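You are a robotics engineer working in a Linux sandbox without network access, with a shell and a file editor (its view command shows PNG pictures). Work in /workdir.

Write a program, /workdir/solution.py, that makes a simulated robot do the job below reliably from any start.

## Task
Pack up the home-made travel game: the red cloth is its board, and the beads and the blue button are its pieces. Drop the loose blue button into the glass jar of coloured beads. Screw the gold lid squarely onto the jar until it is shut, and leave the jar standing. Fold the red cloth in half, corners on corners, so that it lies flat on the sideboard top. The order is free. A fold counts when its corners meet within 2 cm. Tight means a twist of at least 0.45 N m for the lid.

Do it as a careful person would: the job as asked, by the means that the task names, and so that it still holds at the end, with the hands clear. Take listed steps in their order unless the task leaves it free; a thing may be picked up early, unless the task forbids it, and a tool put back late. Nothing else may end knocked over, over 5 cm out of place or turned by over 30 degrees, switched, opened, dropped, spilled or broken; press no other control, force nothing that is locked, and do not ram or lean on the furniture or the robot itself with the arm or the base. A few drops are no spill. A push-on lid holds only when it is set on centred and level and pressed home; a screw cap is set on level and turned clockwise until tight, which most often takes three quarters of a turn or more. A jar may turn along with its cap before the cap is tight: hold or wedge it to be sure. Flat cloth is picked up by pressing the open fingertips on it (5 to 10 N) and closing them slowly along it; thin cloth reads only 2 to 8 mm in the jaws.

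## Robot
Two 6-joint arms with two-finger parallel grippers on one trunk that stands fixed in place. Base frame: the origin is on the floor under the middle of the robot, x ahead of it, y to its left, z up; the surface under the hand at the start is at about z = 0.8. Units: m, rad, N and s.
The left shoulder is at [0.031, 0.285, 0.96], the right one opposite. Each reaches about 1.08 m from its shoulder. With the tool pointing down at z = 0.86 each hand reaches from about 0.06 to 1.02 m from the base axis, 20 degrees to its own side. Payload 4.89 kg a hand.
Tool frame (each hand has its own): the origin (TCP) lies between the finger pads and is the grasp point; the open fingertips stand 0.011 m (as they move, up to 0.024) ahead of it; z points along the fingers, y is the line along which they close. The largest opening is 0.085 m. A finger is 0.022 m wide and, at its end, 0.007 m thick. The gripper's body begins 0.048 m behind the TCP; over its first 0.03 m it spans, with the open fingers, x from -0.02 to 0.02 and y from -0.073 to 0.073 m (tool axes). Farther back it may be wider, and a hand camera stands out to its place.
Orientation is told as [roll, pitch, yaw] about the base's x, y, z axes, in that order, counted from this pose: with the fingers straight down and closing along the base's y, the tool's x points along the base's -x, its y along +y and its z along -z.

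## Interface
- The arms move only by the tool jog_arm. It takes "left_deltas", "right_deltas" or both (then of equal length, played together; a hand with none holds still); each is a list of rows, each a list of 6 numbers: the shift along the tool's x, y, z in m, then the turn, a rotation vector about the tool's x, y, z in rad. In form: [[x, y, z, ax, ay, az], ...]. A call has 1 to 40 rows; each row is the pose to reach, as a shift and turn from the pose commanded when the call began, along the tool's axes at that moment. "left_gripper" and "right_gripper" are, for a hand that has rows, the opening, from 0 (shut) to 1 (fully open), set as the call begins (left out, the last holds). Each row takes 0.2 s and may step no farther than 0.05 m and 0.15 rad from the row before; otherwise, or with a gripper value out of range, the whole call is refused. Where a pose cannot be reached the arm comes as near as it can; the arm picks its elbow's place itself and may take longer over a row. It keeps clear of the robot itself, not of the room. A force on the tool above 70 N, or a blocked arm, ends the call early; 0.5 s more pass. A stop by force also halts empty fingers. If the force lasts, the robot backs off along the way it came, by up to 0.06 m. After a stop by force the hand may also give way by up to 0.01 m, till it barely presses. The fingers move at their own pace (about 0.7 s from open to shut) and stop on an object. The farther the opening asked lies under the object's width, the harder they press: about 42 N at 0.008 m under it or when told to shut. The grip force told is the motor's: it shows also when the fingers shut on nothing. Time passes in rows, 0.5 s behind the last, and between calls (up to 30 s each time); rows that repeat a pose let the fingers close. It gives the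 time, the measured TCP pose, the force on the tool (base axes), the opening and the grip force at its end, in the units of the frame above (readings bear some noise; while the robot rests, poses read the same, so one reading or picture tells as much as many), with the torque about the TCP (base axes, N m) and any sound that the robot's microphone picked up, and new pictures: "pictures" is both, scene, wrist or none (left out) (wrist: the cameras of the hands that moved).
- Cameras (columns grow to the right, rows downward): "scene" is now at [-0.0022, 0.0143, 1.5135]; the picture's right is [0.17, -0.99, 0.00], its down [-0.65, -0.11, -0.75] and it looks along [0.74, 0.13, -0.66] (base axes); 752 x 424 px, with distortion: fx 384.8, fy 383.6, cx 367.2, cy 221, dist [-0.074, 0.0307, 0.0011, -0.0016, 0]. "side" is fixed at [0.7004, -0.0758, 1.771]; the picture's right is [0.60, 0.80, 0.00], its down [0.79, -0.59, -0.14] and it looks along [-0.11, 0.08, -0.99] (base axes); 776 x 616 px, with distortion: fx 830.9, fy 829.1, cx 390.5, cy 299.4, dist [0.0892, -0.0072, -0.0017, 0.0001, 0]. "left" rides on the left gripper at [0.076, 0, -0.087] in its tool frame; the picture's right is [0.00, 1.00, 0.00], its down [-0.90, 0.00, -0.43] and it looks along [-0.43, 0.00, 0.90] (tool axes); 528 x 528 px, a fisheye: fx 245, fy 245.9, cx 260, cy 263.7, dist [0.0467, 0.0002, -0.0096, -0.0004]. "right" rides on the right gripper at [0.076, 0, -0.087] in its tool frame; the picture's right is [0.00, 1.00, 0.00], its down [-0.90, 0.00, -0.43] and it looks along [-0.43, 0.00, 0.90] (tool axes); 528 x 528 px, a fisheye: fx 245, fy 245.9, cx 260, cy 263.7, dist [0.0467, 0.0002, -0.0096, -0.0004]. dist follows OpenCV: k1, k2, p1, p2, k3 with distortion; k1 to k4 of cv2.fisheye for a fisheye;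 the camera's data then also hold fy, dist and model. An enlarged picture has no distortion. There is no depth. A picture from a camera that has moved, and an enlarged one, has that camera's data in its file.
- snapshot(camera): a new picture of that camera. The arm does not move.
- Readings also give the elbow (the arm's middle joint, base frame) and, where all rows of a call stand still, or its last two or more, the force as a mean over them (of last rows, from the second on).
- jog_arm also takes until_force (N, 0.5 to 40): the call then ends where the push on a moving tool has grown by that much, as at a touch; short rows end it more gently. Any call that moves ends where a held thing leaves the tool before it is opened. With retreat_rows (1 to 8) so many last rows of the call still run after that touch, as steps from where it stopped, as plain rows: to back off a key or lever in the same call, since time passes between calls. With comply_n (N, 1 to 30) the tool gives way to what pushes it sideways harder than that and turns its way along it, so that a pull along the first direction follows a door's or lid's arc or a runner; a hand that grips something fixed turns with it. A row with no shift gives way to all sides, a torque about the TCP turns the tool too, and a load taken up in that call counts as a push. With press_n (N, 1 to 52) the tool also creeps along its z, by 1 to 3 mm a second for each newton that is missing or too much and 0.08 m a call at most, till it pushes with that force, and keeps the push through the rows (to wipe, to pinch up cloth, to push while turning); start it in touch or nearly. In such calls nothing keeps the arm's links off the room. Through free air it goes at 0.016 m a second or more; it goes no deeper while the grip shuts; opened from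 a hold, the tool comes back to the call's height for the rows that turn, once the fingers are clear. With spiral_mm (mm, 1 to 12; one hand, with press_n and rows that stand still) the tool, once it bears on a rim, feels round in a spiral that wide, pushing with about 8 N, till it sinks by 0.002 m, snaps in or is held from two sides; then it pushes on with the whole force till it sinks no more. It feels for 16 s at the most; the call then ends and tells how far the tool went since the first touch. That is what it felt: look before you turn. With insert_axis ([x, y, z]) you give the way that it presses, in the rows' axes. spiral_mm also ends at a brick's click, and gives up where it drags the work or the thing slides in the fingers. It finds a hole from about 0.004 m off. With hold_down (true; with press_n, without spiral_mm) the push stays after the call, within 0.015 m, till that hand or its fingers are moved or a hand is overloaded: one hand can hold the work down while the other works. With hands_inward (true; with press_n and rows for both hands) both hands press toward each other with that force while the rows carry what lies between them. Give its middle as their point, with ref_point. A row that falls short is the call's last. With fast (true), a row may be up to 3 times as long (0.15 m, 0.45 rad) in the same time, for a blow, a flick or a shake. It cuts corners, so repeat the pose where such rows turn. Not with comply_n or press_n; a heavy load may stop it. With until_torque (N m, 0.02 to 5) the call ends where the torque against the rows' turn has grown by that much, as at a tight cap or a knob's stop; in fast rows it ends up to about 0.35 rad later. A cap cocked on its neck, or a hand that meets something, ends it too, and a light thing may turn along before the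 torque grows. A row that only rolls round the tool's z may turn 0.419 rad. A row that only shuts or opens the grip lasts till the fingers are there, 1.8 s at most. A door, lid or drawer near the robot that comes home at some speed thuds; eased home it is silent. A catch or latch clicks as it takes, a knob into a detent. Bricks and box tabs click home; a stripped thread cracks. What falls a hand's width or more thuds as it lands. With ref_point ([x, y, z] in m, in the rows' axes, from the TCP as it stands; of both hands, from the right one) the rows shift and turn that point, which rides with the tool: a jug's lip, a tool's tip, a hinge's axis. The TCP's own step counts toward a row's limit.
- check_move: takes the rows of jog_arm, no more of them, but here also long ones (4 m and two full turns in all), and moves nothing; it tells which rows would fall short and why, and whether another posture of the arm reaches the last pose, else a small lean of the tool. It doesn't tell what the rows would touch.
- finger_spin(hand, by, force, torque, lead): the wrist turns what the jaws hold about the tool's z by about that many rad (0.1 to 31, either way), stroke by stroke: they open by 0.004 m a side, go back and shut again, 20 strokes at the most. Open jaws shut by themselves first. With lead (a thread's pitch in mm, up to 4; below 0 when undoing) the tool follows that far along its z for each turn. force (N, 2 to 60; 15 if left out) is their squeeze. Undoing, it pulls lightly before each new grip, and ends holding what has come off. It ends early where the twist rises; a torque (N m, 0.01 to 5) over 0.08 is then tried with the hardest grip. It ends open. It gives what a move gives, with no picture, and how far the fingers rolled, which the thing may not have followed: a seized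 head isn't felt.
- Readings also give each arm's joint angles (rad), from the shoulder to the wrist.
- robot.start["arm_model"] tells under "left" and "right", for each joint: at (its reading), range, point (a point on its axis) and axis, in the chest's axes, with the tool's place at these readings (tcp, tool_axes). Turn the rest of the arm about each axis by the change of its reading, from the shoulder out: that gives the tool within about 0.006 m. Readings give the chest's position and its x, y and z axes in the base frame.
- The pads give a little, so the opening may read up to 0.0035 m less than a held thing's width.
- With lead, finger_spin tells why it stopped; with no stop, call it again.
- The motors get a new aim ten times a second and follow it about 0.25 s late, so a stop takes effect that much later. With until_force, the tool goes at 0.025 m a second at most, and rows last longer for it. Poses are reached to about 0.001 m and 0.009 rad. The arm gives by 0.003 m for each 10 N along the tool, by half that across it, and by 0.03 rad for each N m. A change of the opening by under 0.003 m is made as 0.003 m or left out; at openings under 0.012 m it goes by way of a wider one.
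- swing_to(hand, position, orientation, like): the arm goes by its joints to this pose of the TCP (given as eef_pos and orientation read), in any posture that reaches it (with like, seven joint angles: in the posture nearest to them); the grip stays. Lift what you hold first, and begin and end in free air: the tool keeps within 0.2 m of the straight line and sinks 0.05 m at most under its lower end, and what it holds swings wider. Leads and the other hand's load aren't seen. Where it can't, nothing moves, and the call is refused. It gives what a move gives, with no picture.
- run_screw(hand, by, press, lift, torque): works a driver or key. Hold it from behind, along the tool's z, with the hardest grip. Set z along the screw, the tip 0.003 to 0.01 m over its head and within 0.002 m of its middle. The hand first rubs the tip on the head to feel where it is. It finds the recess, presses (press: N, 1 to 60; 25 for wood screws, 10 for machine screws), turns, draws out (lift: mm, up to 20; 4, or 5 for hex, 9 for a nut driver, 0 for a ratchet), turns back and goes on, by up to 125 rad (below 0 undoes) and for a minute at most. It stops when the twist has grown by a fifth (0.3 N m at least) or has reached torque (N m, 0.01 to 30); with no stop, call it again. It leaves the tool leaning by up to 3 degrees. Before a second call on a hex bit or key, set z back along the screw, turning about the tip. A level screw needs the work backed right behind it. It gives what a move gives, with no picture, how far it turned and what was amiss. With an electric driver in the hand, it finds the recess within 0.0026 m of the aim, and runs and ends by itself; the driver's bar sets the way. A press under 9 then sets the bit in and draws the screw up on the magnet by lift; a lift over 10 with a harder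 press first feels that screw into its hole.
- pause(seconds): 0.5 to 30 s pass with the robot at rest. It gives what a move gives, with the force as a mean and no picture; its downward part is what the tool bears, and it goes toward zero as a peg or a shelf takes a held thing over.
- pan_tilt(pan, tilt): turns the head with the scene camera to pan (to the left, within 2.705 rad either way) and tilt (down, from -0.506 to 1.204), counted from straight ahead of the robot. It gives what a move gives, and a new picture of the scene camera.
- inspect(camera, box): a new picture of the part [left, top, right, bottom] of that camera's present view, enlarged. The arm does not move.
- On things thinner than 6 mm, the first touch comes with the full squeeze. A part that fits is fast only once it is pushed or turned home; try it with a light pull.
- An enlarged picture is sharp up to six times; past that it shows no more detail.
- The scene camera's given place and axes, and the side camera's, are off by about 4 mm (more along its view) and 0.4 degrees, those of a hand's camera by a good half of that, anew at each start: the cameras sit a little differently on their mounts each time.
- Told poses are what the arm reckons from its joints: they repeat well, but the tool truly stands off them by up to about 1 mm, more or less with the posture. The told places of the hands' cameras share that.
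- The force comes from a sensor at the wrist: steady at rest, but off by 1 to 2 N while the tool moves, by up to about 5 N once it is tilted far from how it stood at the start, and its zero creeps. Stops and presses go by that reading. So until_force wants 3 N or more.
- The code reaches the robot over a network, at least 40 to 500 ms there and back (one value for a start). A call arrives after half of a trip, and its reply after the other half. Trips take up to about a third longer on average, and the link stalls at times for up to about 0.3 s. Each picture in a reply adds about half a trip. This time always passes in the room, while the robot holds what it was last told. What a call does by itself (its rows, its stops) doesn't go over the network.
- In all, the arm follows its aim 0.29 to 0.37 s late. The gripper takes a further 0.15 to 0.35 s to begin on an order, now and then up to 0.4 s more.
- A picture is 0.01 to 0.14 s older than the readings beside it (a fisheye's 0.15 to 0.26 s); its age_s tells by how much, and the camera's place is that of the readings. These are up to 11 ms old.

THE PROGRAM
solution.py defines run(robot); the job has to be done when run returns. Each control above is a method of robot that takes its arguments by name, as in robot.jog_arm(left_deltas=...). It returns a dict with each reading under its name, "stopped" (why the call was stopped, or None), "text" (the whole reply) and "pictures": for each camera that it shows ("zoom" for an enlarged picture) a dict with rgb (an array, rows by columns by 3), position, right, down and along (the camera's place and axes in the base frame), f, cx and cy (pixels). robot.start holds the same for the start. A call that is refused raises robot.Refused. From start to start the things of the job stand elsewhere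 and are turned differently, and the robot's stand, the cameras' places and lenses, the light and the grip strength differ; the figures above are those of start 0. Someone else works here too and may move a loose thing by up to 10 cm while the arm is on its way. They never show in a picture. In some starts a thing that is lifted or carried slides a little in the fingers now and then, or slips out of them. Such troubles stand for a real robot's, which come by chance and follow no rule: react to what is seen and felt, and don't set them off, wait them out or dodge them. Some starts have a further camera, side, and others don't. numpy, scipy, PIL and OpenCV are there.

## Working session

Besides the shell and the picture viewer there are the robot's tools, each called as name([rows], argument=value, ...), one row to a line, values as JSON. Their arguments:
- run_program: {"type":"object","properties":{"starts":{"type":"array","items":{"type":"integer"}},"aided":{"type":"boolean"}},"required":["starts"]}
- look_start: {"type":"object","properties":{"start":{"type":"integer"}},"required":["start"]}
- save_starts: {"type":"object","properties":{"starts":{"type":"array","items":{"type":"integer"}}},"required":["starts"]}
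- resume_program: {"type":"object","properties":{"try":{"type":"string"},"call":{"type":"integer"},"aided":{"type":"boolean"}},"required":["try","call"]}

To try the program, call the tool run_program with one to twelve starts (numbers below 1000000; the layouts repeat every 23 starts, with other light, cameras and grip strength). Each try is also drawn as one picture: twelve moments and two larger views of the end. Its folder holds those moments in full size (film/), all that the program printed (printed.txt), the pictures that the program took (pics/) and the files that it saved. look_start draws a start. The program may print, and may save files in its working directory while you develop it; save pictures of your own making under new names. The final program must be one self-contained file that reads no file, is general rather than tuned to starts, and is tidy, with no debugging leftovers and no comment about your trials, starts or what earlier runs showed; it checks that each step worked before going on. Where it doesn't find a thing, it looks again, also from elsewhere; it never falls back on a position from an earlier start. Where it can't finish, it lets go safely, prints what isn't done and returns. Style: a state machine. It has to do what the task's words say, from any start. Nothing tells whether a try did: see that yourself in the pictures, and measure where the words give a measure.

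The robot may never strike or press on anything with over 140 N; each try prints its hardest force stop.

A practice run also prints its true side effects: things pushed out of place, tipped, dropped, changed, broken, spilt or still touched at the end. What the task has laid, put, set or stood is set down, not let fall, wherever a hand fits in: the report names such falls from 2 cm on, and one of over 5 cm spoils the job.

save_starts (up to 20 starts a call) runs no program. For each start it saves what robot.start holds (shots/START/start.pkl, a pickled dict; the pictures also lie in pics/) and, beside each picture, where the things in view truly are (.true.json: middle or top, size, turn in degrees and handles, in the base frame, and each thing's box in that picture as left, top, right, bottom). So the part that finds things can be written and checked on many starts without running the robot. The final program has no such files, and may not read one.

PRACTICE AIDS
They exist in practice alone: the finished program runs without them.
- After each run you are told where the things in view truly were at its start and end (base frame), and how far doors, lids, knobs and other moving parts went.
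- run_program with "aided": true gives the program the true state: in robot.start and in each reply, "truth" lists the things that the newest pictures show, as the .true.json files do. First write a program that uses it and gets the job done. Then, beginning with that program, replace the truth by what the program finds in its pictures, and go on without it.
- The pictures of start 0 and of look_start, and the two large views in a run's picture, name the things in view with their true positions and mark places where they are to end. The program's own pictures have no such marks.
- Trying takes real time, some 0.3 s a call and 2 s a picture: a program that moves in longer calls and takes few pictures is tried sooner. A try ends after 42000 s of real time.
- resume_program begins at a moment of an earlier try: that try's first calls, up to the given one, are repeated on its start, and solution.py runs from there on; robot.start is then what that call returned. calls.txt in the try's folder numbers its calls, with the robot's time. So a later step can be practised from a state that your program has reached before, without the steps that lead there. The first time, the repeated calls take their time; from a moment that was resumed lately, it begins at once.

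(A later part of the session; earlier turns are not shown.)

```bash
cd /workdir; ls; ls runs | tail -20; wc -l src/*; cat src/c_job.py
```

```text
dev
pics
runs
shots
solution.py
src
start0
012_start4
012_start5
012_start7
012_start8
012_start9
013_start0
013_start17
013_start5
014_start0
014_start10
014_start18
014_start3
014_start5
014_start9
015_start12
015_start13
015_start3
015_start5
015_start8
015_start9
  225 src/a_body.py
  346 src/b_eyes.py
  665 src/c_job.py
 1236 total
# ---------------------------------------------------------------- planning

AMPLE, TIGHT = 0.02, 0.008      # clearances: more is no better, less will not do
PINCH = 0.019                   # the opening with which the cloth is pinched
LID_SEATED = 0.1208             # the TCP's height over the table when the held lid is on the thread


def around(xy, reach):
    return xy - reach, xy + reach


def roomiest(options, clearance):
    """Of some (cost, option), the one with the most clearance for its cost; None if all are too tight."""
    best, best_score = None, -np.inf
    for cost, option in sorted(options, key=lambda pair: pair[0]):
        if AMPLE - cost <= best_score:
            break
        clear = min(AMPLE, clearance(option))
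        if clear >= TIGHT and clear - cost > best_score:
            best, best_score = option, clear - cost
    return best


def best_grip(grip, places, solids, hands=tuple(SIDE)):
    """The (hand, twist, pitch) with which a thing can be gripped at all of some places, or None."""
    outline = hand_outline(grip.opening)
    options = [(0.0015 * (rank + abs(turn)) + 0.01 * max(np.linalg.norm(places - shoulder(hand)[:2], axis=1)),
                (hand, bearing(hand, places[0]) + turn, pitch))
               for hand, (rank, pitch), turn in product(hands, enumerate(grip.pitches), np.linspace(-2.6, 2.6, 21))]

    def clearance(option):
        poses = [pose for xy in places for pose in way_in(grip_pose(grip, xy, *option[1:]))]
        return room(option[0], poses, outline, solids)

    return roomiest(options, clearance)


def low_way(hand, start, goal, floor, outline, solids):
    """Poses from start to goal that stay as near the height `floor` as things allow, or None."""
    ends = [room(hand, [pose], outline, solids) - 0.001 for pose in (start, goal)]
    first, last = (pose.raised(floor - pose.tcp[2]) for pose in (start, goal))
    sideways = unit(np.cross(UP, last.tcp - first.tcp))
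    best, least = None, np.inf
    bends = product([(0.1,), (0.5,), (0.9,), (0.1, 0.9)], (-0.03, 0.03, -0.06, 0.06, -0.12, 0.12))
    for shares, swerve in [((), 0), *bends]:
        knots = [first, *(first.toward(last, share).shifted(swerve * sideways) for share in shares), last]
        poses = [a.toward(b, part) for a, b in zip(knots, knots[1:])
                 for part in np.linspace(0, 1, 2 + int(np.linalg.norm(b.tcp - a.tcp) / 0.018))[:-1]] + [last]
        gone = np.r_[0, np.cumsum(np.linalg.norm(np.diff([pose.tcp for pose in poses], axis=0), axis=1))]
        if 0.01 * gone[-1] >= least:
            continue
        needs = np.minimum(0.012, np.minimum(ends[0] + gone / 4, ends[1] + (gone[-1] - gone) / 4))
        lifts = [next((lift for lift in np.arange(0, 0.2, 0.01)
                       if room(hand, [pose.raised(lift)], outline, solids) >= need), np.inf)
                 for pose, need in zip(poses, needs)]
        cost = 0.018 * sum(lifts) + 0.01 * gone[-1]
        if cost < least:
            least = cost
            best = [pose.raised(max(lifts[max(i - 1, 0):i + 2])) for i, pose in enumerate(poses)] + [goal]
    return best


def pressing_pose(xy, height, twist, pitch, toward):
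    """The leaning pose in which the lowest edge of the shut fingertips lies on a point."""
    pose = Pose(np.zeros(3), twist).pitched(pitch, toward)
    tips = np.array(list(product((-0.011, 0.011), (-0.007, 0.007), [tip_reach(0)]))) @ pose.axes.T
    return pose._replace(tcp=over(xy, height) - tips[tips[:, 2] < tips[:, 2].min() + 0.001].mean(0))


def best_pull(grip, xy, solids):
    """The (hand, pose, shift) that slides a flat thing just far enough to be gripped, or None."""
    shut, options = hand_outline(0), []
    leans = [(0.35, 0), (0.6, 0), *product((0.6, 0.9), (-1.6, -1.05, 1.05, 1.6))]
    for away in np.linspace(-1.5, 1.5, 7):
        pull = next((-(distance + 0.012) * heading(away) for distance in np.arange(0.02, 0.15, 0.02)
                     if best_grip(grip, [xy - distance * heading(away)], solids)), None)
        for hand, askew, (pitch, spin) in product(SIDE, (0, -0.3, 0.3), [] if pull is None else leans):
            pose = pressing_pose(xy - 0.002 * heading(away), grip.top, away + spin, pitch, away + askew)
            awkward = pitch + abs(away) + abs(askew) + abs(spin) + 20 * np.linalg.norm(pull)
            options.append((0.001 * awkward + 0.01 * np.linalg.norm(pose.tcp - shoulder(hand)), (hand, pose, pull)))

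    def clearance(option):
        hand, pose, pull = option
        track = np.array([over(xy + share * pull, 0) for share in np.linspace(0.25, 1, 7)])
        poses = way_in(pose) + [pose.shifted(share * pull) for share in (0.15, 0.3, 0.6, 1)]
        return min(room(hand, poses, shut, solids) + 0.004, gap(track, solids) - grip.radius)

    return roomiest(options, clearance)


def holding_way(xy):
    """The holder's poses from the cruising height to the jar."""
    hold = holding_pose(xy)
    beside = hold.shifted(-0.08 * hold.axes[:2, 2]).raised(0.01)
    return [beside.raised(CRUISE - beside.tcp[2]), beside, beside.toward(hold, 0.5), hold]


def holder_solids(xy):
    """The room that the holder's fingers, camera, body and wrist take at the jar."""
    back = -unit(holding_pose(xy).axes[:2, 2])
    return [Solid(xy + distance * back, (0, 0), radius, top) for distance, radius, top in
            ((0.06, 0.08, 0.08), (0.087, 0.024, 0.16), (0.16, 0.05, 0.13), (0.25, 0.1, 0.16))]


def turning_pose(xy, height):
    """The turner's pose over the jar, wound back for a long clockwise turn."""
    return Pose(over(xy, height), bearing(TURNER, xy) + 2.2)


def corner_pose(cloth, hand, corner, inset):
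    """The pose, camera outward, whose shut tips touch the top `inset` along the cloth from a corner."""
    twist = np.arctan2(*cloth.along[::-1]) - SIDE[hand] * np.pi / 2
    tips = over(corner + inset * cloth.along - 0.013 * cloth.outward(hand), 0)
    return Pose(tips, twist).pitched(0.05, twist).backed(tip_reach(0))


def fold_way(cloth, hand):
    """An arch of poses from the pinch at a far corner to the near corner, low enough to leave slack."""
    start = corner_pose(cloth, hand, cloth.far[hand], -0.012)
    end = corner_pose(cloth, hand, cloth.near[hand], 0.016)
    rise = 0.44 * np.linalg.norm(end.tcp - start.tcp)
    return [start.toward(end, (1 - np.cos(angle)) / 2).raised(0.004 + rise * np.sin(angle))
            for angle in np.linspace(0, np.pi, 17)]


# ---------------------------------------------------------------- the job

JAR_OUT = "the jar stands where it can be held"
BUTTON_IN = "the button is in the jar"
LID_SHUT = "the lid is screwed shut"
FOLDED = "the cloth is folded"
JAR_BACK = "the jar stands in its own place"
TRIES = 6


class Load(NamedTuple):
    """What a hand carries, the pose in which it was gripped and where it stood."""
    hand: str
    name: str
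    pose: Pose
    xy: np.ndarray


class Job:
    """The state machine. A state is a method that gives the next one; a Setback leads to recover."""

    def __init__(self, robot):
        self.arms = Arms(robot)
        self.cloth = None
        self.places = {}            # of the round things that stand on the top
        self.fixtures = {}          # solids for the wall, the press and the drawer box
        self.jar_home = None
        self.load = None
        self.jar_held = False
        self.lid_on = False
        self.lid_turn = 0.0
        self.goal = None
        self.done = set()
        self.setbacks = []

    def run(self):
        state = self.find_board
        while state:
            print(f"{self.arms.reading['t']:.0f} s: {state.__name__}")
            try:
                state = state()
            except Setback as setback:
                print("   ", setback)
                self.setbacks.append(self.goal)
                state = self.recover if self.setbacks.count(self.goal) <= TRIES else self.finish

    # ------------------------------------------------------------ shared steps

    def look_of(self, name):
        return SHUT_JAR if name == "jar" and self.lid_on else LOOKS[name]

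    def solids(self, but=None):
        solids = [solid for group in self.fixtures.values() for solid in group]
        for name in self.places.keys() - {but}:
            size = GRIPS.get(name) or LOOKS[name]._replace(radius=0.041, top=0.099)
            solids.append(Solid(self.places[name], (0, 0), size.radius, size.top))
        if self.jar_held:
            solids += holder_solids(self.places["jar"])
        if FOLDED in self.done:
            corners = [*self.cloth.near.values(), *self.cloth.far.values()]
            solids.append(Solid(self.cloth.middle, np.ptp(corners, axis=0) / 2, 0, 0.015))
        return solids

    def place_of(self, name):
        if name not in self.places:
            raise Setback(f"the {name} has not been found")
        return self.places[name]

    def sight(self, view, name):
        """Update a thing's place from a view; tells whether the view shows it."""
        look = self.look_of(name)
        xy, fit = fit_round(view, look, self.places[name])
        if fit < 0.7:
            guess = find_round([view], look, around(self.places[name], 0.14))
            if guess is not None:
                xy, fit = fit_round(view, look, guess)
        if fit >= 0.55:
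            self.places[name] = xy
        return fit >= 0.55

    def confirm(self, hand, name, within=0.008):
        """Look with a hand: the thing has to be where it is thought to be. Gives its exact place."""
        expected, view = self.place_of(name), self.arms.look(hand)
        if name not in [thing for thing in self.places if self.sight(view, thing)]:
            raise Setback(f"the {name} is not to be seen where it was")
        if np.linalg.norm(self.places[name] - expected) > within:
            raise Setback(f"the {name} is {100 * np.linalg.norm(self.places[name] - expected):.1f} cm from where it was")
        return self.places[name]

    def make_way_for(self, hand):
        if not self.jar_held:
            self.arms.park(*SIDE.keys() - {hand})

    def holds(self, hand, name):
        least, most = GRIPS[name].widths
        return least < self.arms.width(hand) < most

    def pick(self, name, choice):
        """Close in on a thing, looking at it on the way, and grip it."""
        if choice is None:
            raise Setback(f"there is no room to grip the {name}")
        (hand, twist, pitch), arms, grip = choice, self.arms, GRIPS[name]
        self.make_way_for(hand)
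        arms.travel({hand: grip_pose(grip, self.places[name], twist, pitch).backed(0.1)}, grip.opening)
        for distance in (0.04, 0.004 if name == "button" else 0.0):
            pose = grip_pose(grip, self.confirm(hand, name), twist, pitch)
            arms.move({hand: [pose.backed(distance)]}, step=0.01, rest=1, until_force=8)
        if name == "button":
            arms.lower_to_touch(hand, 0.012)
            arms.move({hand: [arms.pose(hand).raised(0.001)]})
        arms.stay([hand], opening=0)
        if not self.holds(hand, name):
            raise Setback(f"the jaws read {1000 * arms.width(hand):.1f} mm, which is not the {name}")
        self.load = Load(hand, name, arms.pose(hand), self.places.pop(name))

    def carry(self, goal):
        """Carry the load to a pose, no higher over the top than need be."""
        (hand, name, gripped, xy), arms = self.load, self.arms
        outline = np.vstack([hand_outline(arms.width(hand)),
                             (standing_outline(GRIPS[name], xy) - gripped.tcp) @ gripped.axes])
        way = low_way(hand, arms.pose(hand), goal, gripped.tcp[2] + CARRYING, outline, self.solids())
        if way is None:
            raise Setback(f"there is no clear way for the {name}")
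        arms.move({hand: way}, step=0.02, rest=1)
        if not self.holds(hand, name):
            raise Setback(f"the {name} has left the fingers")

    def put(self, xy):
        """Set the load down at a place, turned as it was, and see that it stands there."""
        (hand, name, gripped, origin), arms = self.load, self.arms
        self.carry(gripped.shifted(xy - origin).raised(CARRYING))
        if not arms.lower_to_touch(hand, CARRYING + 0.02):
            raise Setback(f"the {name} does not come to rest")
        self.load, self.places[name] = None, xy
        arms.stay([hand], opening=GRIPS[name].opening)
        arms.move({hand: [arms.pose(hand).backed(0.06)]}, step=0.02, rest=1)
        self.confirm(hand, name, within=0.03)

    def release_jar(self):
        way = holding_way(self.places["jar"])
        self.arms.stay([HOLDER], opening=WIDE)
        self.jar_held = False
        self.arms.move({HOLDER: way[1::-1]}, step=0.025)

    # ------------------------------------------------------------ states: looking and choosing

    def find_board(self):
        """Find the cloth, around which the game lies."""
        arms, area = self.arms, (np.array([0.3, -0.7]), np.array([1.1, 0.7]))
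        self.cloth = find_cloth([View(arms.robot.start["pictures"]["scene"])], area, 0.004)
        for pan in (0.0, 0.5, -0.5):
            if self.cloth is None:
                arms.park(*SIDE)
                picture = arms.robot.pan_tilt(pan=pan, tilt=0.8)["pictures"]["scene"]
                self.cloth = find_cloth([View(picture)], area, 0.004)
        if self.cloth is None:
            print("    the red cloth is not to be seen")
        return self.survey if self.cloth else self.finish

    def survey(self):
        """Look the top over with both hands, from other places after each setback."""
        arms, middle = self.arms, self.cloth.middle
        stand = middle + (0.05 * self.cloth.along if FOLDED in self.done else 0)
        stand = stand + 0.03 * (heading(2.4 * len(self.setbacks)) - heading(0))
        views = []
        for ahead, left, twist in ((-0.04, 0.14, 0.0), (0.06, 0.1, 1.4), (0.13, 0.07, 0.0), (0.06, 0.1, -1.4)):
            arms.travel({hand: Pose(over(stand + [ahead, left + 0.17 * (side - 1)], 0.27), side * twist).pitched(0.2, 0)
                         for hand, side in SIDE.items()}, WIDE)
            views += [(hand, arms.look(hand)) for hand in SIDE]
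        area = stand + [-0.21, -0.55], stand + [0.38, 0.5]
        self.note_round_things(views, area)
        views = [view for _, view in views]
        self.note_fixtures(views, area)
        self.cloth = find_cloth(views, around(middle, 0.28), 0.002) or self.cloth
        return self.choose

    def note_round_things(self, views, area):
        """Find the round things, and correct the cameras' poses so that the views agree on them."""
        away = {"button": BUTTON_IN in self.done, "lid": self.lid_on}
< truncated lines 337-394 >
...side) + 0.003 * (hand == HOLDER),
                          cloth.middle + ahead * cloth.along + aside * cloth.outward(hand))
                         for hand, ahead, aside in product(SIDE, np.arange(-0.12, 0.13, 0.02), (0.17, 0.19, 0.23))],
                        clearance)
        if spot is None:
            raise Setback("there is no free spot for the jar")
        self.pick("jar", best_grip(grip, [jar, spot], solids))
        if self.jar_home is None:
            self.jar_home = self.load.xy
        self.put(spot)
        return self.achieved()

    def return_jar(self):
        """Stand the jar where it stood, a little to the free side if that is a cramped place."""
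        grip, jar, solids = GRIPS["jar"], self.place_of("jar"), self.solids(but="jar")
        spot = roomiest([(distance / 2, self.jar_home + distance * heading(angle))
                         for distance, angle in product((0, 0.01, 0.02), np.arange(8) * np.pi / 4)],
                        lambda xy: gap(standing_outline(grip, xy), solids) / 2 + 0.002)
        if spot is None:
            raise Setback("the jar's place is taken")
        self.pick("jar", best_grip(grip, [spot, jar], solids))
        self.put(spot)
        if np.linalg.norm(self.places["jar"] - self.jar_home) > 0.03:
            raise Setback("the jar stands beside its place")
        return self.achieved()

    # ------------------------------------------------------------ states: button

    def pick_button(self):
        choice = best_grip(GRIPS["button"], [self.place_of("button")], self.solids(but="button"))
        if choice is None:
            return self.draw_button_out
        self.pick("button", choice)
        return self.drop_button

    def draw_button_out(self):
        """Slide the button out of a cramped place, under the tips of the leaning fingers."""
        arms, button = self.arms, self.places["button"]
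        choice = best_pull(GRIPS["button"], button, self.solids(but="button"))
        if choice is None:
            raise Setback("the button lies where the hands can't get at it")
        hand, pose, pull = choice
        self.make_way_for(hand)
        arms.travel({hand: pose.backed(0.1)}, 0)
        pose = pose.shifted(self.confirm(hand, "button") - button)
        arms.move({hand: [pose.raised(0.005)]}, step=0.01, until_force=6)
        arms.lower_to_touch(hand, 0.012, force=3)
        pressed = arms.pose(hand).raised(-0.001)
        arms.move({hand: [pressed, pressed.shifted(pull), pressed.shifted(pull).raised(0.02)]}, step=0.008)
        self.places["button"] = button = button + pull
        twist = bearing(hand, button)
        arms.travel({hand: Pose(over(button, CRUISE - TABLE), twist).pitched(0.3, twist)})
        self.confirm(hand, "button", within=0.08)
        return self.pick_button

    def drop_button(self):
        """Let the button go just inside the jar's mouth."""
        arms, hand, jar = self.arms, self.load.hand, self.place_of("jar")
        twist = bearing(hand, jar)
        mouth = Pose(over(jar, 0.122), twist).pitched(0.25, twist).backed(tip_reach(0))
        self.carry(mouth.raised(0.025).shifted(0.02 * heading(twist)))
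        mouth = mouth.shifted(self.confirm(hand, "jar") - jar)
        arms.move({hand: [mouth]}, step=0.02)
        if arms.lower_to_touch(hand, 0.018) or not self.holds(hand, "button"):
            raise Setback("the button did not get into the jar's mouth")
        self.load = None
        arms.stay([hand], rows=3, opening=0.027)
        arms.move({hand: [mouth.raised(0.025)]}, step=0.02)
        for turn in (1.6, -1.6):
            peering = mouth._replace(twist=twist + turn).raised(0.025).shifted(0.06 * heading(twist + turn))
            arms.move({hand: [peering]}, rest=1)
            blue, seen = arms.look(hand).sample("blue", plane(around(self.places["jar"], 0.034), 0, 0.001, 0.042))
            print('DBG blue', np.sum(seen & (blue > 0.17)))
            if np.sum(seen & (blue > 0.17)) >= 30:
                return self.achieved()
        raise Setback("the button is not to be seen in the jar")

    # ------------------------------------------------------------ states: lid

    def upright_lid_grip(self, xy):
        solids = self.solids(but="lid") + holder_solids(self.place_of("jar"))
        return best_grip(GRIPS["lid"]._replace(pitches=(0.0,)), [xy], solids, [TURNER])

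    def bring_lid(self):
        """Where the turner can't grip the lid from straight above, lay it where it can."""
        if self.lid_on or self.upright_lid_grip(self.place_of("lid")):
            return self.hold_jar
        grip, lid, solids = GRIPS["lid"], self.places["lid"], self.solids(but="lid")
        edge = np.mean(list(self.cloth.far.values()), 0)
        spots = [edge + offset for offset in product((-0.04, 0, 0.04), np.arange(-0.12, 0.17, 0.04))]
        spot = roomiest([(0.02 * np.linalg.norm(xy - lid), xy) for xy in spots],
                        lambda xy: gap(standing_outline(grip, xy), solids) - 0.02 if self.upright_lid_grip(xy) else 0)
        if spot is None:
            raise Setback("there is no free spot for the lid")
        self.pick("lid", best_grip(grip, [lid, spot], solids))
        self.put(spot)
        return self.hold_jar

    def hold_jar(self):
        """Grip the jar's body from the side, while the turner's camera watches from above."""
        arms, jar = self.arms, self.place_of("jar")
        way = holding_way(jar)
        if room(HOLDER, way, hand_outline(WIDE), self.solids(but="jar")) < TIGHT / 2:
            self.done.discard(JAR_OUT)
            raise Setback("there is no room to hold the jar where it stands")
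        self.make_way_for(HOLDER)
        arms.travel({HOLDER: way[0]}, WIDE)
        arms.move({HOLDER: [way[1].raised(0.03)]})
        arms.move({HOLDER: [way[1]]}, step=0.01, until_force=8)
        arms.travel({TURNER: turning_pose(jar, 0.17)}, WIDE)
        arms.move({HOLDER: holding_way(self.confirm(TURNER, "jar"))[1:]}, step=0.01, until_force=6)
        self.jar_held = True
        arms.stay([HOLDER], opening=0)
        if not 0.066 < arms.width(HOLDER) < 0.075:
            raise Setback("the holder has not got the jar")
        self.confirm(TURNER, "jar")
        return self.screw_lid if self.lid_on else self.pick_lid

    def pick_lid(self):
        self.pick("lid", self.upright_lid_grip(self.place_of("lid")))
        return self.seat_lid

    def lid_proud(self):
        """How far the held lid is over its seat, going by the hand's height."""
        return self.arms.pose(TURNER).tcp[2] - TABLE - LID_SEATED

    def lid_overhang(self, height):
        """How far the lid is seen to be off the place at a height over its seat."""
        off = overhang(self.arms.look(TURNER), SHUT_JAR._replace(top=LID_SEATED - 0.0065 + height), self.places["jar"])
        print('DBG overhang', height, off)
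        return off

    def seat_lid(self):
        """Centre the lid over the mouth and let it feel its way onto the thread."""
        arms = self.arms
        self.carry(turning_pose(self.places["jar"], LID_SEATED + 0.028))
        if abs(self.lid_overhang(0.028)) > 0.004:
            raise Setback("the lid has slid in the fingers")
        arms.lower_to_touch(TURNER, 0.033, force=3)
        if 0.0015 < self.lid_proud() < 0.012:
            arms.stay([TURNER], rows=3, press_n=8, spiral_mm=6)
        if not self.holds(TURNER, "lid") or abs(self.lid_proud()) > 0.003 or abs(self.lid_overhang(0)) > 0.0035:
            raise Setback("the lid has not sunk onto the thread")
        self.load, self.lid_on = None, True
        return self.screw_lid

    def screw_lid(self):
        """Turn the lid clockwise, with a fresh grip for each stroke, until it is snug."""
        arms, jar = self.arms, self.places["jar"]
        height, snug = LID_SEATED, False
        for _ in range(4):
            start = turning_pose(jar, height)
            arms.stay([TURNER], opening=0.07)
            arms.move({TURNER: [start.raised(arms.pose(TURNER).tcp[2] - start.tcp[2])]})
            arms.move({TURNER: [start]}, step=0.005, until_force=6)
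            arms.stay([TURNER], opening=0)
            for _ in range(5):
                if not self.holds(TURNER, "lid"):
                    raise Setback("the turner has not got the lid")
                snug = snug or arms.jog({TURNER: np.outer([1, 2, 3, 4, 5, 6, 7, 8, 8], [0, 0, 0, 0, 0, 0.1])},
                                        press_n=6, until_torque=0.25)
            self.lid_turn += start.twist - arms.pose(TURNER).twist
            if snug:
                return self.tighten_lid if self.lid_turn > 2.0 else self.free_lid
            height = arms.pose(TURNER).tcp[2] - TABLE
        raise Setback("the lid does not get snug")

    def free_lid(self):
        """A lid that binds this early is cocked: turn it back until it lies loose on the neck."""
        pose = self.arms.pose(TURNER)
        self.arms.follow({TURNER: [pose._replace(twist=pose.twist + self.lid_turn + 0.4)]})
        self.lid_turn = 0.0
        raise Setback("the lid was not square on the thread")

    def tighten_lid(self):
        """Turn on in small steps until the lid is well past tight, then let go and look at it."""
        arms = self.arms
        for _ in range(30):
            arms.jog({TURNER: [[0, 0, 0, 0, 0, 0.025]] * 2})
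            if arms.twisting(TURNER) > 0.65:
                break
        print(f"    {arms.twisting(TURNER):.2f} N m after {self.lid_turn / 2 / np.pi:.2f} turns")
        if arms.twisting(TURNER) < 0.55:
            raise Setback("the lid is not tight")
        arms.stay([TURNER], opening=0.07)
        arms.move({TURNER: [arms.pose(TURNER).raised(0.06)]}, step=0.02, rest=1)
        self.confirm(TURNER, "jar")
        arms.park(TURNER)
        self.release_jar()
        return self.achieved()

    # ------------------------------------------------------------ states: cloth

    def see_cloth(self):
        cloth = find_cloth([self.arms.look(hand) for hand in SIDE], around(self.cloth.middle, 0.25))
        if cloth is None:
            raise Setback("the cloth is not to be seen")
        return cloth

    def check_spread(self):
        cloth = self.cloth
        if min(map(cloth.length, SIDE)) * cloth.width < 0.8 * np.prod(CLOTH):
            raise Setback("the cloth does not lie open")
        if min(room(hand, fold_way(cloth, hand), hand_outline(PINCH), self.solids()) for hand in SIDE) <= 0:
            self.done.discard(JAR_OUT)
            raise Setback("there is no room for the fold")

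    def pinching(self):
        return [hand for hand in SIDE if 0.0006 < self.arms.width(hand) < 0.009]

    def pinch_cloth(self):
        """Pinch up the two far corners."""
        arms = self.arms
        self.check_spread()
        arms.travel({hand: fold_way(self.cloth, hand)[6].raised(0.02) for hand in SIDE}, PINCH)
        self.cloth = cloth = self.see_cloth()
        print('DBG cloth', cloth)
        self.check_spread()
        for deeper in (0.0, 0.005, 0.01):
            empty = [hand for hand in SIDE if hand not in self.pinching()]
            poses = {hand: fold_way(cloth, hand)[0].shifted(-deeper * cloth.along) for hand in empty}
            arms.move({hand: [pose.raised(0.015)] for hand, pose in poses.items()}, opening=PINCH)
            arms.move({hand: [pose.raised(0.003)] for hand, pose in poses.items()})
            arms.stay(empty, rows=5, press_n=8)
            arms.stay(empty, opening=0, press_n=8)
            if len(self.pinching()) == 2:
                return self.fold_cloth
        raise Setback("a corner of the cloth does not come up")

    def fold_cloth(self):
        """Carry the far corners over, and lay them on the near ones where those are seen to lie."""
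        arms, cloth = self.arms, self.cloth
        ways = {hand: fold_way(cloth, hand) for hand in SIDE}
        for first, last in ((1, 4), (4, 13)):
            if arms.follow({hand: way[first:last] for hand, way in ways.items()}, rest=1) or len(self.pinching()) < 2:
                raise Setback("a corner of the cloth has left the fingers")
        near = self.see_cloth().near
        print('DBG near', near)
        for hand, way in ways.items():
            end = corner_pose(cloth, hand, near[hand], 0.006).raised(0.004)
            change = end.tcp - way[-1].tcp
            ways[hand] = [pose.shifted(share * change) for pose, share in zip(way[13:], (0.25, 0.5, 0.75, 1))]
        arms.move(ways)
        arms.stay(SIDE, rows=3, opening=PINCH)
        arms.move({hand: [way[-1].raised(0.04)] for hand, way in ways.items()}, step=0.01)
        return self.check_fold

    def check_fold(self):
        """Corners that miss each other show as an outline that is longer or wider than half the cloth."""
        self.arms.move({hand: [fold_way(self.cloth, hand)[11].raised(0.04)] for hand in SIDE}, rest=1)
        spread, self.cloth = self.cloth, self.see_cloth()
        cloth = self.cloth
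        print('DBG folded', cloth, [np.linalg.norm(cloth.far[h] - cloth.near[h]) for h in SIDE])
        longer = max(2 * cloth.length(hand) - spread.length(hand) for hand in SIDE)
        wider = cloth.width - spread.width
        if max(longer, wider) > 0.015:
            raise Setback(f"the corners miss each other by about {100 * max(longer, wider):.1f} cm")
        return self.achieved()

    # ------------------------------------------------------------ states: setbacks and the end

    def let_go(self):
        """Set down what is carried, open both hands and draw them clear, whatever else fails."""
        for step in (self.put_load_back, self.lower_load, self.open_and_rise):
            try:
                step()
            except Setback as setback:
                print("   ", setback)

    def put_load_back(self):
        if self.load and self.holds(self.load.hand, self.load.name):
            self.put(self.load.xy)

    def lower_load(self):
        load, self.load = self.load, None
        if load and self.holds(load.hand, load.name):
            self.arms.lower_to_touch(load.hand, self.arms.pose(load.hand).tcp[2] - load.pose.tcp[2] + 0.005)

    def open_and_rise(self):
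        arms = self.arms
        for hand in [TURNER] if self.jar_held else SIDE:
            if arms.pose(hand).tcp[2] < CRUISE - 0.005:
                arms.stay([hand], opening=arms.width(hand) + 0.012)
                arms.follow({hand: [arms.pose(hand).overhead()]}, step=0.02)
        if self.jar_held:
            arms.park(TURNER)
            self.release_jar()

    def recover(self):
        self.let_go()
        return self.survey if self.cloth else self.find_board

    def finish(self):
        self.let_go()
        try:
            self.arms.park(*SIDE)
        except Setback as setback:
            print("   ", setback)
        for goal in (BUTTON_IN, LID_SHUT, FOLDED, JAR_BACK):
            print("done:" if goal in self.done else "NOT done:", goal)


def run(robot):
    Job(robot).run()
```

```bash
cd /workdir; sed -n 280,350p src/c_job.py
```

```text
                self.cloth = find_cloth([View(picture)], area, 0.004)
        if self.cloth is None:
            print("    the red cloth is not to be seen")
        return self.survey if self.cloth else self.finish

    def survey(self):
        """Look the top over with both hands, from other places after each setback."""
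        arms, middle = self.arms, self.cloth.middle
        stand = middle + (0.05 * self.cloth.along if FOLDED in self.done else 0)
        stand = stand + 0.03 * (heading(2.4 * len(self.setbacks)) - heading(0))
        views = []
        for ahead, left, twist in ((-0.04, 0.14, 0.0), (0.06, 0.1, 1.4), (0.13, 0.07, 0.0), (0.06, 0.1, -1.4)):
            arms.travel({hand: Pose(over(stand + [ahead, left + 0.17 * (side - 1)], 0.27), side * twist).pitched(0.2, 0)
                         for hand, side in SIDE.items()}, WIDE)
            views += [(hand, arms.look(hand)) for hand in SIDE]
        area = stand + [-0.21, -0.55], stand + [0.38, 0.5]
        self.note_round_things(views, area)
        views = [view for _, view in views]
        self.note_fixtures(views, area)
        self.cloth = find_cloth(views, around(middle, 0.28), 0.002) or self.cloth
        return self.choose

    def note_round_things(self, views, area):
        """Find the round things, and correct the cameras' poses so that the views agree on them."""
        away = {"button": BUTTON_IN in self.done, "lid": self.lid_on}
        looks = {name: self.look_of(name) for name in LOOKS if not away.get(name)}
        guesses = {name: find_round([view for _, view in views], look, area) for name, look in looks.items()}
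        self.places = {name: xy for name, xy in guesses.items() if xy is not None}
        fits = [(hand, view, looks[name], *fit_round(view, looks[name], xy))
                for (hand, view), (name, xy) in product(views, self.places.items())]
        if self.goal is None:
            self.arms.mounts = mount_errors([fit[:4] for fit in fits if fit[4] > 0.8])
        views = [view.remount(self.arms.mounts[hand]) for hand, view in views]
        for name, guess in list(self.places.items()):
            places = [xy for xy, fit in (fit_round(view, looks[name], guess) for view in views) if fit > 0.6]
            if places:
                self.places[name] = np.median(places, 0)
            else:
                del self.places[name]

    def note_fixtures(self, views, area):
        box, control = find_drawer_box(views, area), find_control_box(views, area)
        edge = find_back_edge(views, (area[0] + [0.3, 0.3], area[1] + [0.1, -0.2]))
        if box is not None:
            self.fixtures.setdefault("box", [Solid(box, np.divide(DRAWER_BOX[:2], 2), 0, DRAWER_BOX[2]),
                                             Solid(box, (0.078, 0.06), 0, 0.115)])
        if control is not None:
            self.fixtures.setdefault("press", [Solid(control, (0.085, 0.07), 0.008, CONTROL_BOX[2]),
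                                               Solid(control + [0.07, 0.24], (0.17, 0.16), 0, 0.135),
                                               Solid(control + [0.14, 0.236], (0.05, 0.152), 0, 0.29),
                                               Solid(control + [0.035, 0.236], (0.06, 0.152), 0, 0.39)])
        if edge is not None:
            self.fixtures.setdefault("wall", [Solid(np.array([edge + 0.53, 0]), (0.5, 2), 0, 2)])

    def choose(self):
        """Go on with the first part of the job that is neither done nor given up."""
        for goal, state in ((JAR_OUT, self.bring_jar), (BUTTON_IN, self.pick_button), (LID_SHUT, self.bring_lid),
                            (FOLDED, self.pinch_cloth), (JAR_BACK, self.return_jar)):
            possible = goal in (JAR_OUT, FOLDED) or JAR_OUT in self.done
            if possible and goal not in self.done and self.setbacks.count(goal) < TRIES:
                self.goal = goal
                return state
        return self.finish

    def achieved(self):
        self.done.add(self.goal)
        return self.choose

    # ------------------------------------------------------------ states: jar

    def bring_jar(self):
```

```bash
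cd /workdir; cat src/b_eyes.py
```

```text
# ---------------------------------------------------------------- seeing

class View:
    """A picture as maps of colour, balanced on the white top, that can be read at points in space."""

    def __init__(self, picture, tool_axes=None, opening=WIDE):
        self.picture, self.tool_axes, self.opening = picture, tool_axes, opening
        self.remount(np.zeros(6))
        rgb = picture["rgb"].astype(np.float32)
        grey = rgb.mean(2)
        bright = rgb[grey >= np.percentile(grey, 80)]
        unclipped = bright[bright.max(1) < 250]
        red, green, blue = cv2.split(rgb / (np.median(unclipped if len(unclipped) > 500 else bright, 0) + 1))
        total = red + green + blue + 0.15
        self.maps = {"gold": (np.minimum(red, green) - blue) / total,
                     "red": (red - np.maximum(green, blue)) / total,
                     "blue": (blue - red) / total,
                     "dark": -np.log(total / 3.15)}

    def remount(self, error):
        """Put the camera off its told pose by a shift and a turn, given in its own axes."""
        told = np.array([self.picture[axis] for axis in ("right", "down", "along")], float)
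        self.eye = self.picture["position"] + told.T @ error[:3]
        self.axes = rotation(error[3:]).T @ told
        return self

    def pixels(self, rays):
        camera = self.picture
        k = camera["dist"]
        x, y, z = np.moveaxis(rays @ self.axes.T, -1, 0)
        aside = np.hypot(x, y) + 1e-9
        angle = np.minimum(np.arctan2(aside, z), 1.1)
        if camera["model"] == "fisheye":
            spread = angle * np.polyval([*k[::-1], 1], angle ** 2)
        else:
            spread = np.tan(angle) * np.polyval([k[4], k[1], k[0], 1], np.tan(angle) ** 2)
        column = camera["cx"] + camera["f"] * spread * x / aside
        row = camera["cy"] + camera["fy"] * spread * y / aside
        rows, columns = camera["rgb"].shape[:2]
        inside = (angle < 1.06) & (column > 1) & (row > 1) & (column < columns - 2) & (row < rows - 2)
        return column.astype(np.float32), row.astype(np.float32), inside

    def past_fingers(self, rays):
        if self.tool_axes is None:
            return True
        x, y, z = np.moveaxis(rays @ self.tool_axes, -1, 0)
        inward = np.maximum(-x, 1e-6)
        level = 0.062 * z / inward - 0.087
        between = 0.09 * abs(y) / inward < self.opening / 2 - 0.005
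        beside = 0.062 * abs(y) / inward > self.opening / 2 + 0.02
        tips = tip_reach(self.opening)
        return (level > tips + 0.005) | (between & (level > -0.035)) | (beside & (level > tips - 0.028))

    def sample(self, colour, points):
        """The colour's strength at a 2-D array of points, and which of them are in sight."""
        rays = points - self.eye
        column, row, inside = self.pixels(rays)
        return cv2.remap(self.maps[colour], column, row, cv2.INTER_LINEAR), inside & self.past_fingers(rays)

    def weight(self, points):
        """Near views count for more; this is 1 at half a metre."""
        return (0.25 / np.sum((points - self.eye) ** 2, -1)) ** 2


def plane(area, margin, step, height):
    """A level grid of points over an area (its least and its greatest xy) and a margin of cells."""
    low, high = area[0] - np.multiply(margin, step), area[1] + np.multiply(margin, step)
    x, y = np.meshgrid(np.arange(low[0], high[0], step), np.arange(low[1], high[1], step), indexing="ij")
    return np.dstack([x, y, np.full_like(x, TABLE + height)])


def peak(scores, points, least):
    best = np.unravel_index(scores.argmax(), scores.shape)
    return points[best][:2] if scores[best] >= least else None


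def find_round(views, look, area):
    """Where in the area most of a round thing's outline shows, or None."""
    step = 0.002
    margin = int((look.radius + 0.008) / step) + 1

    def at(grid, radius, angle=0.0):
        i, j = margin + np.rint(radius * heading(angle) / step).astype(int)
        return grid[i:i + grid.shape[0] - 2 * margin, j:j + grid.shape[1] - 2 * margin]

    points = plane(area, margin, step, look.top)
    votes = voters = 0
    for view in views:
        top, seen = view.sample(look.colour, points)
        around = np.minimum(top, view.sample(look.colour, points - look.side * UP)[0])
        weights = (seen * view.weight(points) / 24).astype(np.float32)
        for angle in np.arange(24) * np.pi / 12:
            if look.side:
                contrast = at(top, look.radius - 0.005, angle) - at(around, look.radius + 0.005, angle)
            else:
                beside = np.maximum(at(top, look.radius - 0.007, angle), at(top, look.radius + 0.007, angle))
                contrast = at(top, look.radius, angle) - beside
            votes = votes + at(weights, look.radius, angle) * np.clip(contrast / look.contrast, 0, 1)
            voters = voters + at(weights, look.radius, angle)
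    scores = votes / np.maximum(voters, np.maximum(1, 0.7 * views[-1].weight(at(points, 0))))
    return peak(scores + 0.05 * cv2.GaussianBlur(scores, (0, 0), 2), at(points, 0), 0.5)


def fit_round(view, look, xy):
    """Fit a round thing's outline near xy: its place, and the share of the outline that fits."""
    normals = heading(np.arange(60) * np.pi / 30).T
    model = np.c_[normals, np.ones(len(normals))]
    for span in (0.008, 0.006, 0.005):
        across = np.linspace(-span, span, 41)
        height = TABLE + look.top - look.side * (normals @ (view.eye[:2] - xy) > look.radius)
        spokes = xy + normals[:, None] * (look.radius + across)[:, None]
        profile, seen = view.sample(look.colour, np.dstack([spokes, np.outer(height, np.ones(41))]))
        inner, outer = profile[:, :4].mean(1), profile[:, -4:].mean(1)
        edge = -np.gradient(profile, axis=1) if look.side else profile - np.maximum(inner, outer)[:, None]
        usable = seen.all(1) & ((inner - outer if look.side else edge.max(1)) > 0.6 * look.contrast)
        edge = np.maximum(edge - 0.3 * edge.max(1, keepdims=True), 0) + 1e-9
        offsets = edge @ across / edge.sum(1)
        weights = 1.0 * usable
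        for tolerance in (0.004, 0.002, 0.001, 0.001):
            change = np.linalg.solve((model.T * weights) @ model + np.diag([0.1, 0.1, 3]),
                                     (model.T * weights) @ offsets)
            misses = offsets - model @ change
            weights = usable / (1 + (misses / tolerance) ** 2) ** 2
        xy = xy + change[:2]
    right_size = abs(change[2]) < 0.001 + 0.007 * np.linalg.norm(over(xy, look.top) - view.eye)
    return xy, right_size * np.mean(usable & (abs(misses) < 0.0012))


def overhang(view, look, xy):
    """How far a disc's edge, on the side away from the camera, seems to lie beyond its place at xy."""
    away, across = unit(xy - view.eye[:2]), np.linspace(-0.015, 0.015, 61)
    profile, _ = view.sample(look.colour, np.array([[over(xy + (look.radius + d) * away, look.top) for d in across]]))
    return across[np.argmin(np.gradient(profile[0]))]


def mount_errors(sightings):
    """How each hand's camera sits off its told pose, from (hand, view, look, xy) that should agree."""
    things = sorted({look for _, _, look, _ in sightings})
    model = np.zeros((len(sightings), 2, 12 + 2 * len(things)))
    for rows, (hand, view, look, xy) in zip(model, sightings):
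        ray = over(xy, look.top) - view.eye
        onto_level = np.c_[np.eye(2), -ray[:2] / ray[2]]
        camera, thing = 6 * list(SIDE).index(hand), 12 + 2 * things.index(look)
        rows[:, camera:camera + 6] = -onto_level @ np.vstack([view.axes, np.cross(view.axes, ray)]).T
        rows[:, thing:thing + 2] = np.eye(2)
    model = model.reshape(-1, model.shape[2])
    places = np.ravel([xy for *_, xy in sightings])
    spread = np.r_[np.tile(np.repeat([0.0025, 0.004], 3), 2), np.full(2 * len(things), 100.0)]
    weights = np.ones(len(places))
    for tolerance in (0.004, 0.002, 0.001, 0.001):
        unknowns = np.linalg.solve((model.T * weights) @ model + np.diag((0.0005 / spread) ** 2),
                                   (model.T * weights) @ places)
        weights = 1 / (1 + ((places - model @ unknowns) / tolerance) ** 2)
    return dict(zip(SIDE, unknowns[:12].reshape(2, 6)))


def mosaic(views, colour, points, treat=lambda values: values):
    """The weighted mean of what some views show at a grid of points."""
    total = weights = 0
    for view in views:
        values, seen = view.sample(colour, points)
        weight = seen * view.weight(points)
        total, weights = total + weight * treat(values), weights + weight
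    return total / np.maximum(weights, 0.01)


def straight_edges(views, points, axis):
    """How clearly the views show an edge across the grid's x (axis 0) or y (axis 1)."""
    along, across = ((13, 1), (1, 11)) if axis == 0 else ((1, 13), (11, 1))

    def edges(values):
        slope = abs(cv2.blur(np.gradient(cv2.GaussianBlur(values, (0, 0), 0.8), axis=axis), along))
        slope = slope / (slope + 0.02)
        return slope - cv2.blur(slope, across)

    return mosaic(views, "dark", points, edges)


def find_drawer_box(views, area):
    """The middle of the drawer box, by the edges of its foot and its top."""
    step = 0.0025
    nx, ny = np.rint(np.array(DRAWER_BOX[:2]) / 2 / step).astype(int)
    scores = 0
    for height in (0, DRAWER_BOX[2]):
        points = plane(area, (nx, ny), step, height)
        ends = cv2.blur(straight_edges(views, points, 0), (2 * ny, 1))[:, ny:-ny]
        flanks = cv2.blur(straight_edges(views, points, 1), (1, 2 * nx))[nx:-nx]
        edges = [ends[:-2 * nx], ends[2 * nx:], flanks[:, :-2 * ny], flanks[:, 2 * ny:]]
        scores = scores + np.mean(np.minimum(edges, 0.2), 0) / 2
    return peak(scores, points[nx:-nx, ny:-ny], 0.06)


def find_control_box(views, area):
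    """The middle of the heat press's control box, by its blue top."""
    step = 0.005
    nx, ny = np.rint(np.array(CONTROL_BOX[:2]) / step).astype(int)
    points = plane(area, 0, step, CONTROL_BOX[2])
    blue = mosaic(views, "blue", points, lambda values: values > 0.06)
    blue = cv2.morphologyEx(blue, cv2.MORPH_CLOSE, np.ones((nx // 2, 1)))
    foot = mosaic(views, "blue", points - CONTROL_BOX[2] * UP, lambda values: values > 0.06)
    block = np.minimum(blue, cv2.morphologyEx(foot, cv2.MORPH_CLOSE, np.ones((nx * 3 // 4, 1))))
    return peak(cv2.blur(block, (ny, nx)), points, 0.5)


def find_back_edge(views, area):
    """The x of the sideboard's back edge."""
    points = plane(area, 0, 0.0025, 0)
    found = peak(np.median(straight_edges(views, points, 0), 1), points[:, 0], 0.1)
    return None if found is None else found[0]


class Cloth(NamedTuple):
    near: dict          # the corners nearer the robot, by the hand on their side
    far: dict

    @property
    def middle(self):
        return np.mean([*self.near.values(), *self.far.values()], 0)

    @property
    def along(self):
        """The direction from the near edge to the far one."""
        return unit(sum(self.far[hand] - self.near[hand] for hand in SIDE))

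    def length(self, hand):
        return np.linalg.norm(self.far[hand] - self.near[hand])

    @property
    def width(self):
        return np.linalg.norm(self.near["left"] - self.near["right"])

    def outward(self, hand):
        return SIDE[hand] * np.array([-self.along[1], self.along[0]])


def find_cloth(views, area, step=0.001):
    """The largest patch of the cloth's red in the area, or None. Fingers may split it in the views."""
    points = plane(area, 0, step, 0.001)
    red = mosaic(views, "red", points)
    mask = cv2.morphologyEx((red > 0.11).astype(np.uint8), cv2.MORPH_OPEN, np.ones((3, 3)))
    _, labels, stats, _ = cv2.connectedComponentsWithStats(mask)
    mask[stats[labels, cv2.CC_STAT_AREA] * step ** 2 < 0.04 * np.prod(CLOTH)] = 0
    count, labels = cv2.connectedComponents(cv2.dilate(mask, np.ones((int(0.04 / step),) * 2)))
    patches = [patch for patch in (mask * labels == label for label in range(1, count))
               if 0.15 < patch.sum() * step ** 2 / np.prod(CLOTH) < 1.4 and np.median(red[patch]) > 0.295]
    if not patches:
        return None
    cells = points[max(patches, key=np.sum)][:, :2]
    turn = wrapped(4 * np.radians(cv2.minAreaRect(cells.astype(np.float32) * 1000)[2])) / 4
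    near, far = ({hand: cells[np.argmax(cells @ heading(turn + side * diagonal))] for hand, side in SIDE.items()}
                 for diagonal in (0.75 * np.pi, 0.25 * np.pi))
    return Cloth(near, far)


# ---------------------------------------------------------------- moving

class Arms:
    """The robot's controls in terms of poses in the base frame."""

    def __init__(self, robot):
        self.robot = robot
        self.reading = robot.start
        self.mounts = {hand: np.zeros(6) for hand in SIDE}

    def pose(self, hand):
        tcp = np.array(self.reading[hand + "_eef_pos"], float)
        turn = Rotation.from_euler("xyz", self.reading[hand + "_orientation"]).as_matrix()
        lean = unit(np.cross(UP, turn[:, 2])) * np.arccos(min(1.0, turn[2, 2]))
        level = rotation(-lean) @ turn
        easy = bearing(hand, tcp)
        return Pose(tcp, easy + wrapped(np.arctan2(level[1, 0], level[0, 0]) - easy), lean)

    def width(self, hand):
        return self.reading[hand + "_width"]

    def twisting(self, hand):
        """The torque that resists turning the hand clockwise, seen from above."""
        return self.reading[hand + "_ft_torque"][2]

    def look(self, hand):
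        picture = self.robot.snapshot(camera=hand)["pictures"][hand]
        return View(picture, self.pose(hand).axes, self.width(hand)).remount(self.mounts[hand])

    def jog(self, rows, opening=None, **options):
        """One jog_arm call with rows for each hand named; gives the reason if it was stopped."""
        for hand in rows:
            options[hand + "_deltas"] = np.asarray(rows[hand], float).tolist()
            if opening is not None:
                options[hand + "_gripper"] = float(min(1.0, opening / WIDE))
        try:
            self.reading = self.robot.jog_arm(**options)
        except self.robot.Refused as refusal:
            raise Setback(f"a move was refused: {refusal}") from refusal
        return self.reading["stopped"]

    def stay(self, hands, rows=1, **options):
        return self.jog({hand: np.zeros((rows, 6)) for hand in hands}, **options)

    def follow(self, ways, step=0.04, rest=0, **options):
        """Take each hand named through its list of poses; gives the reason if it was stopped."""
        track = [{hand: self.pose(hand) for hand in ways}]
        for poses in zip(*ways.values()):
            start, goal = track[-1], dict(zip(ways, poses))
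            count = 1 + int(max(max(np.linalg.norm(b.tcp - a.tcp) / step,
                                    (np.linalg.norm(b.lean - a.lean) + abs(b.twist - a.twist)) / 0.135)
                                for a, b in zip(start.values(), poses)))
            track += [{hand: start[hand].toward(goal[hand], (i + 1) / count) for hand in ways}
                      for i in range(count)]
        track += track[-1:] * rest
        for first in range(1, len(track), 40):
            rows = {}
            for hand in ways:
                here = self.pose(hand)
                rows[hand] = [np.r_[here.axes.T @ (poses[hand].tcp - here.tcp),
                                    Rotation.from_matrix(here.axes.T @ poses[hand].axes).as_rotvec()]
                              for poses in track[first:first + 40]]
            if self.jog(rows, **options):
                break
        return self.reading["stopped"]

    def move(self, ways, **options):
        """Like follow, for ways on which nothing should be met."""
        stopped = self.follow(ways, **options)
        if stopped:
            raise Setback(f"a move was stopped: {stopped}")
        for hand, way in ways.items():
            if np.linalg.norm(self.pose(hand).tcp - way[-1].tcp) > 0.006:
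                raise Setback(f"the {hand} hand fell short of its goal")

    def travel(self, goals, opening=None):
        """Up to the cruising height, across, and down to the goals, to rest there."""
        ways = {hand: [self.pose(hand).overhead(), goal.overhead(), goal] for hand, goal in goals.items()}
        self.move(ways, opening=opening, rest=1)

    def lower_to_touch(self, hand, depth, force=4):
        """Go straight down by the depth at most; tells whether something was met."""
        return bool(self.follow({hand: [self.pose(hand).raised(-depth)]}, step=0.0025, until_force=force))

    def park(self, *hands):
        goals = {hand: Pose(np.array([0.33, 0.28 * SIDE[hand], 1.1]), 0.0) for hand in hands}
        goals = {hand: goal for hand, goal in goals.items()
                 if np.linalg.norm(self.pose(hand).tcp - goal.tcp) > 0.01}
        if goals:
            self.travel(goals)
```

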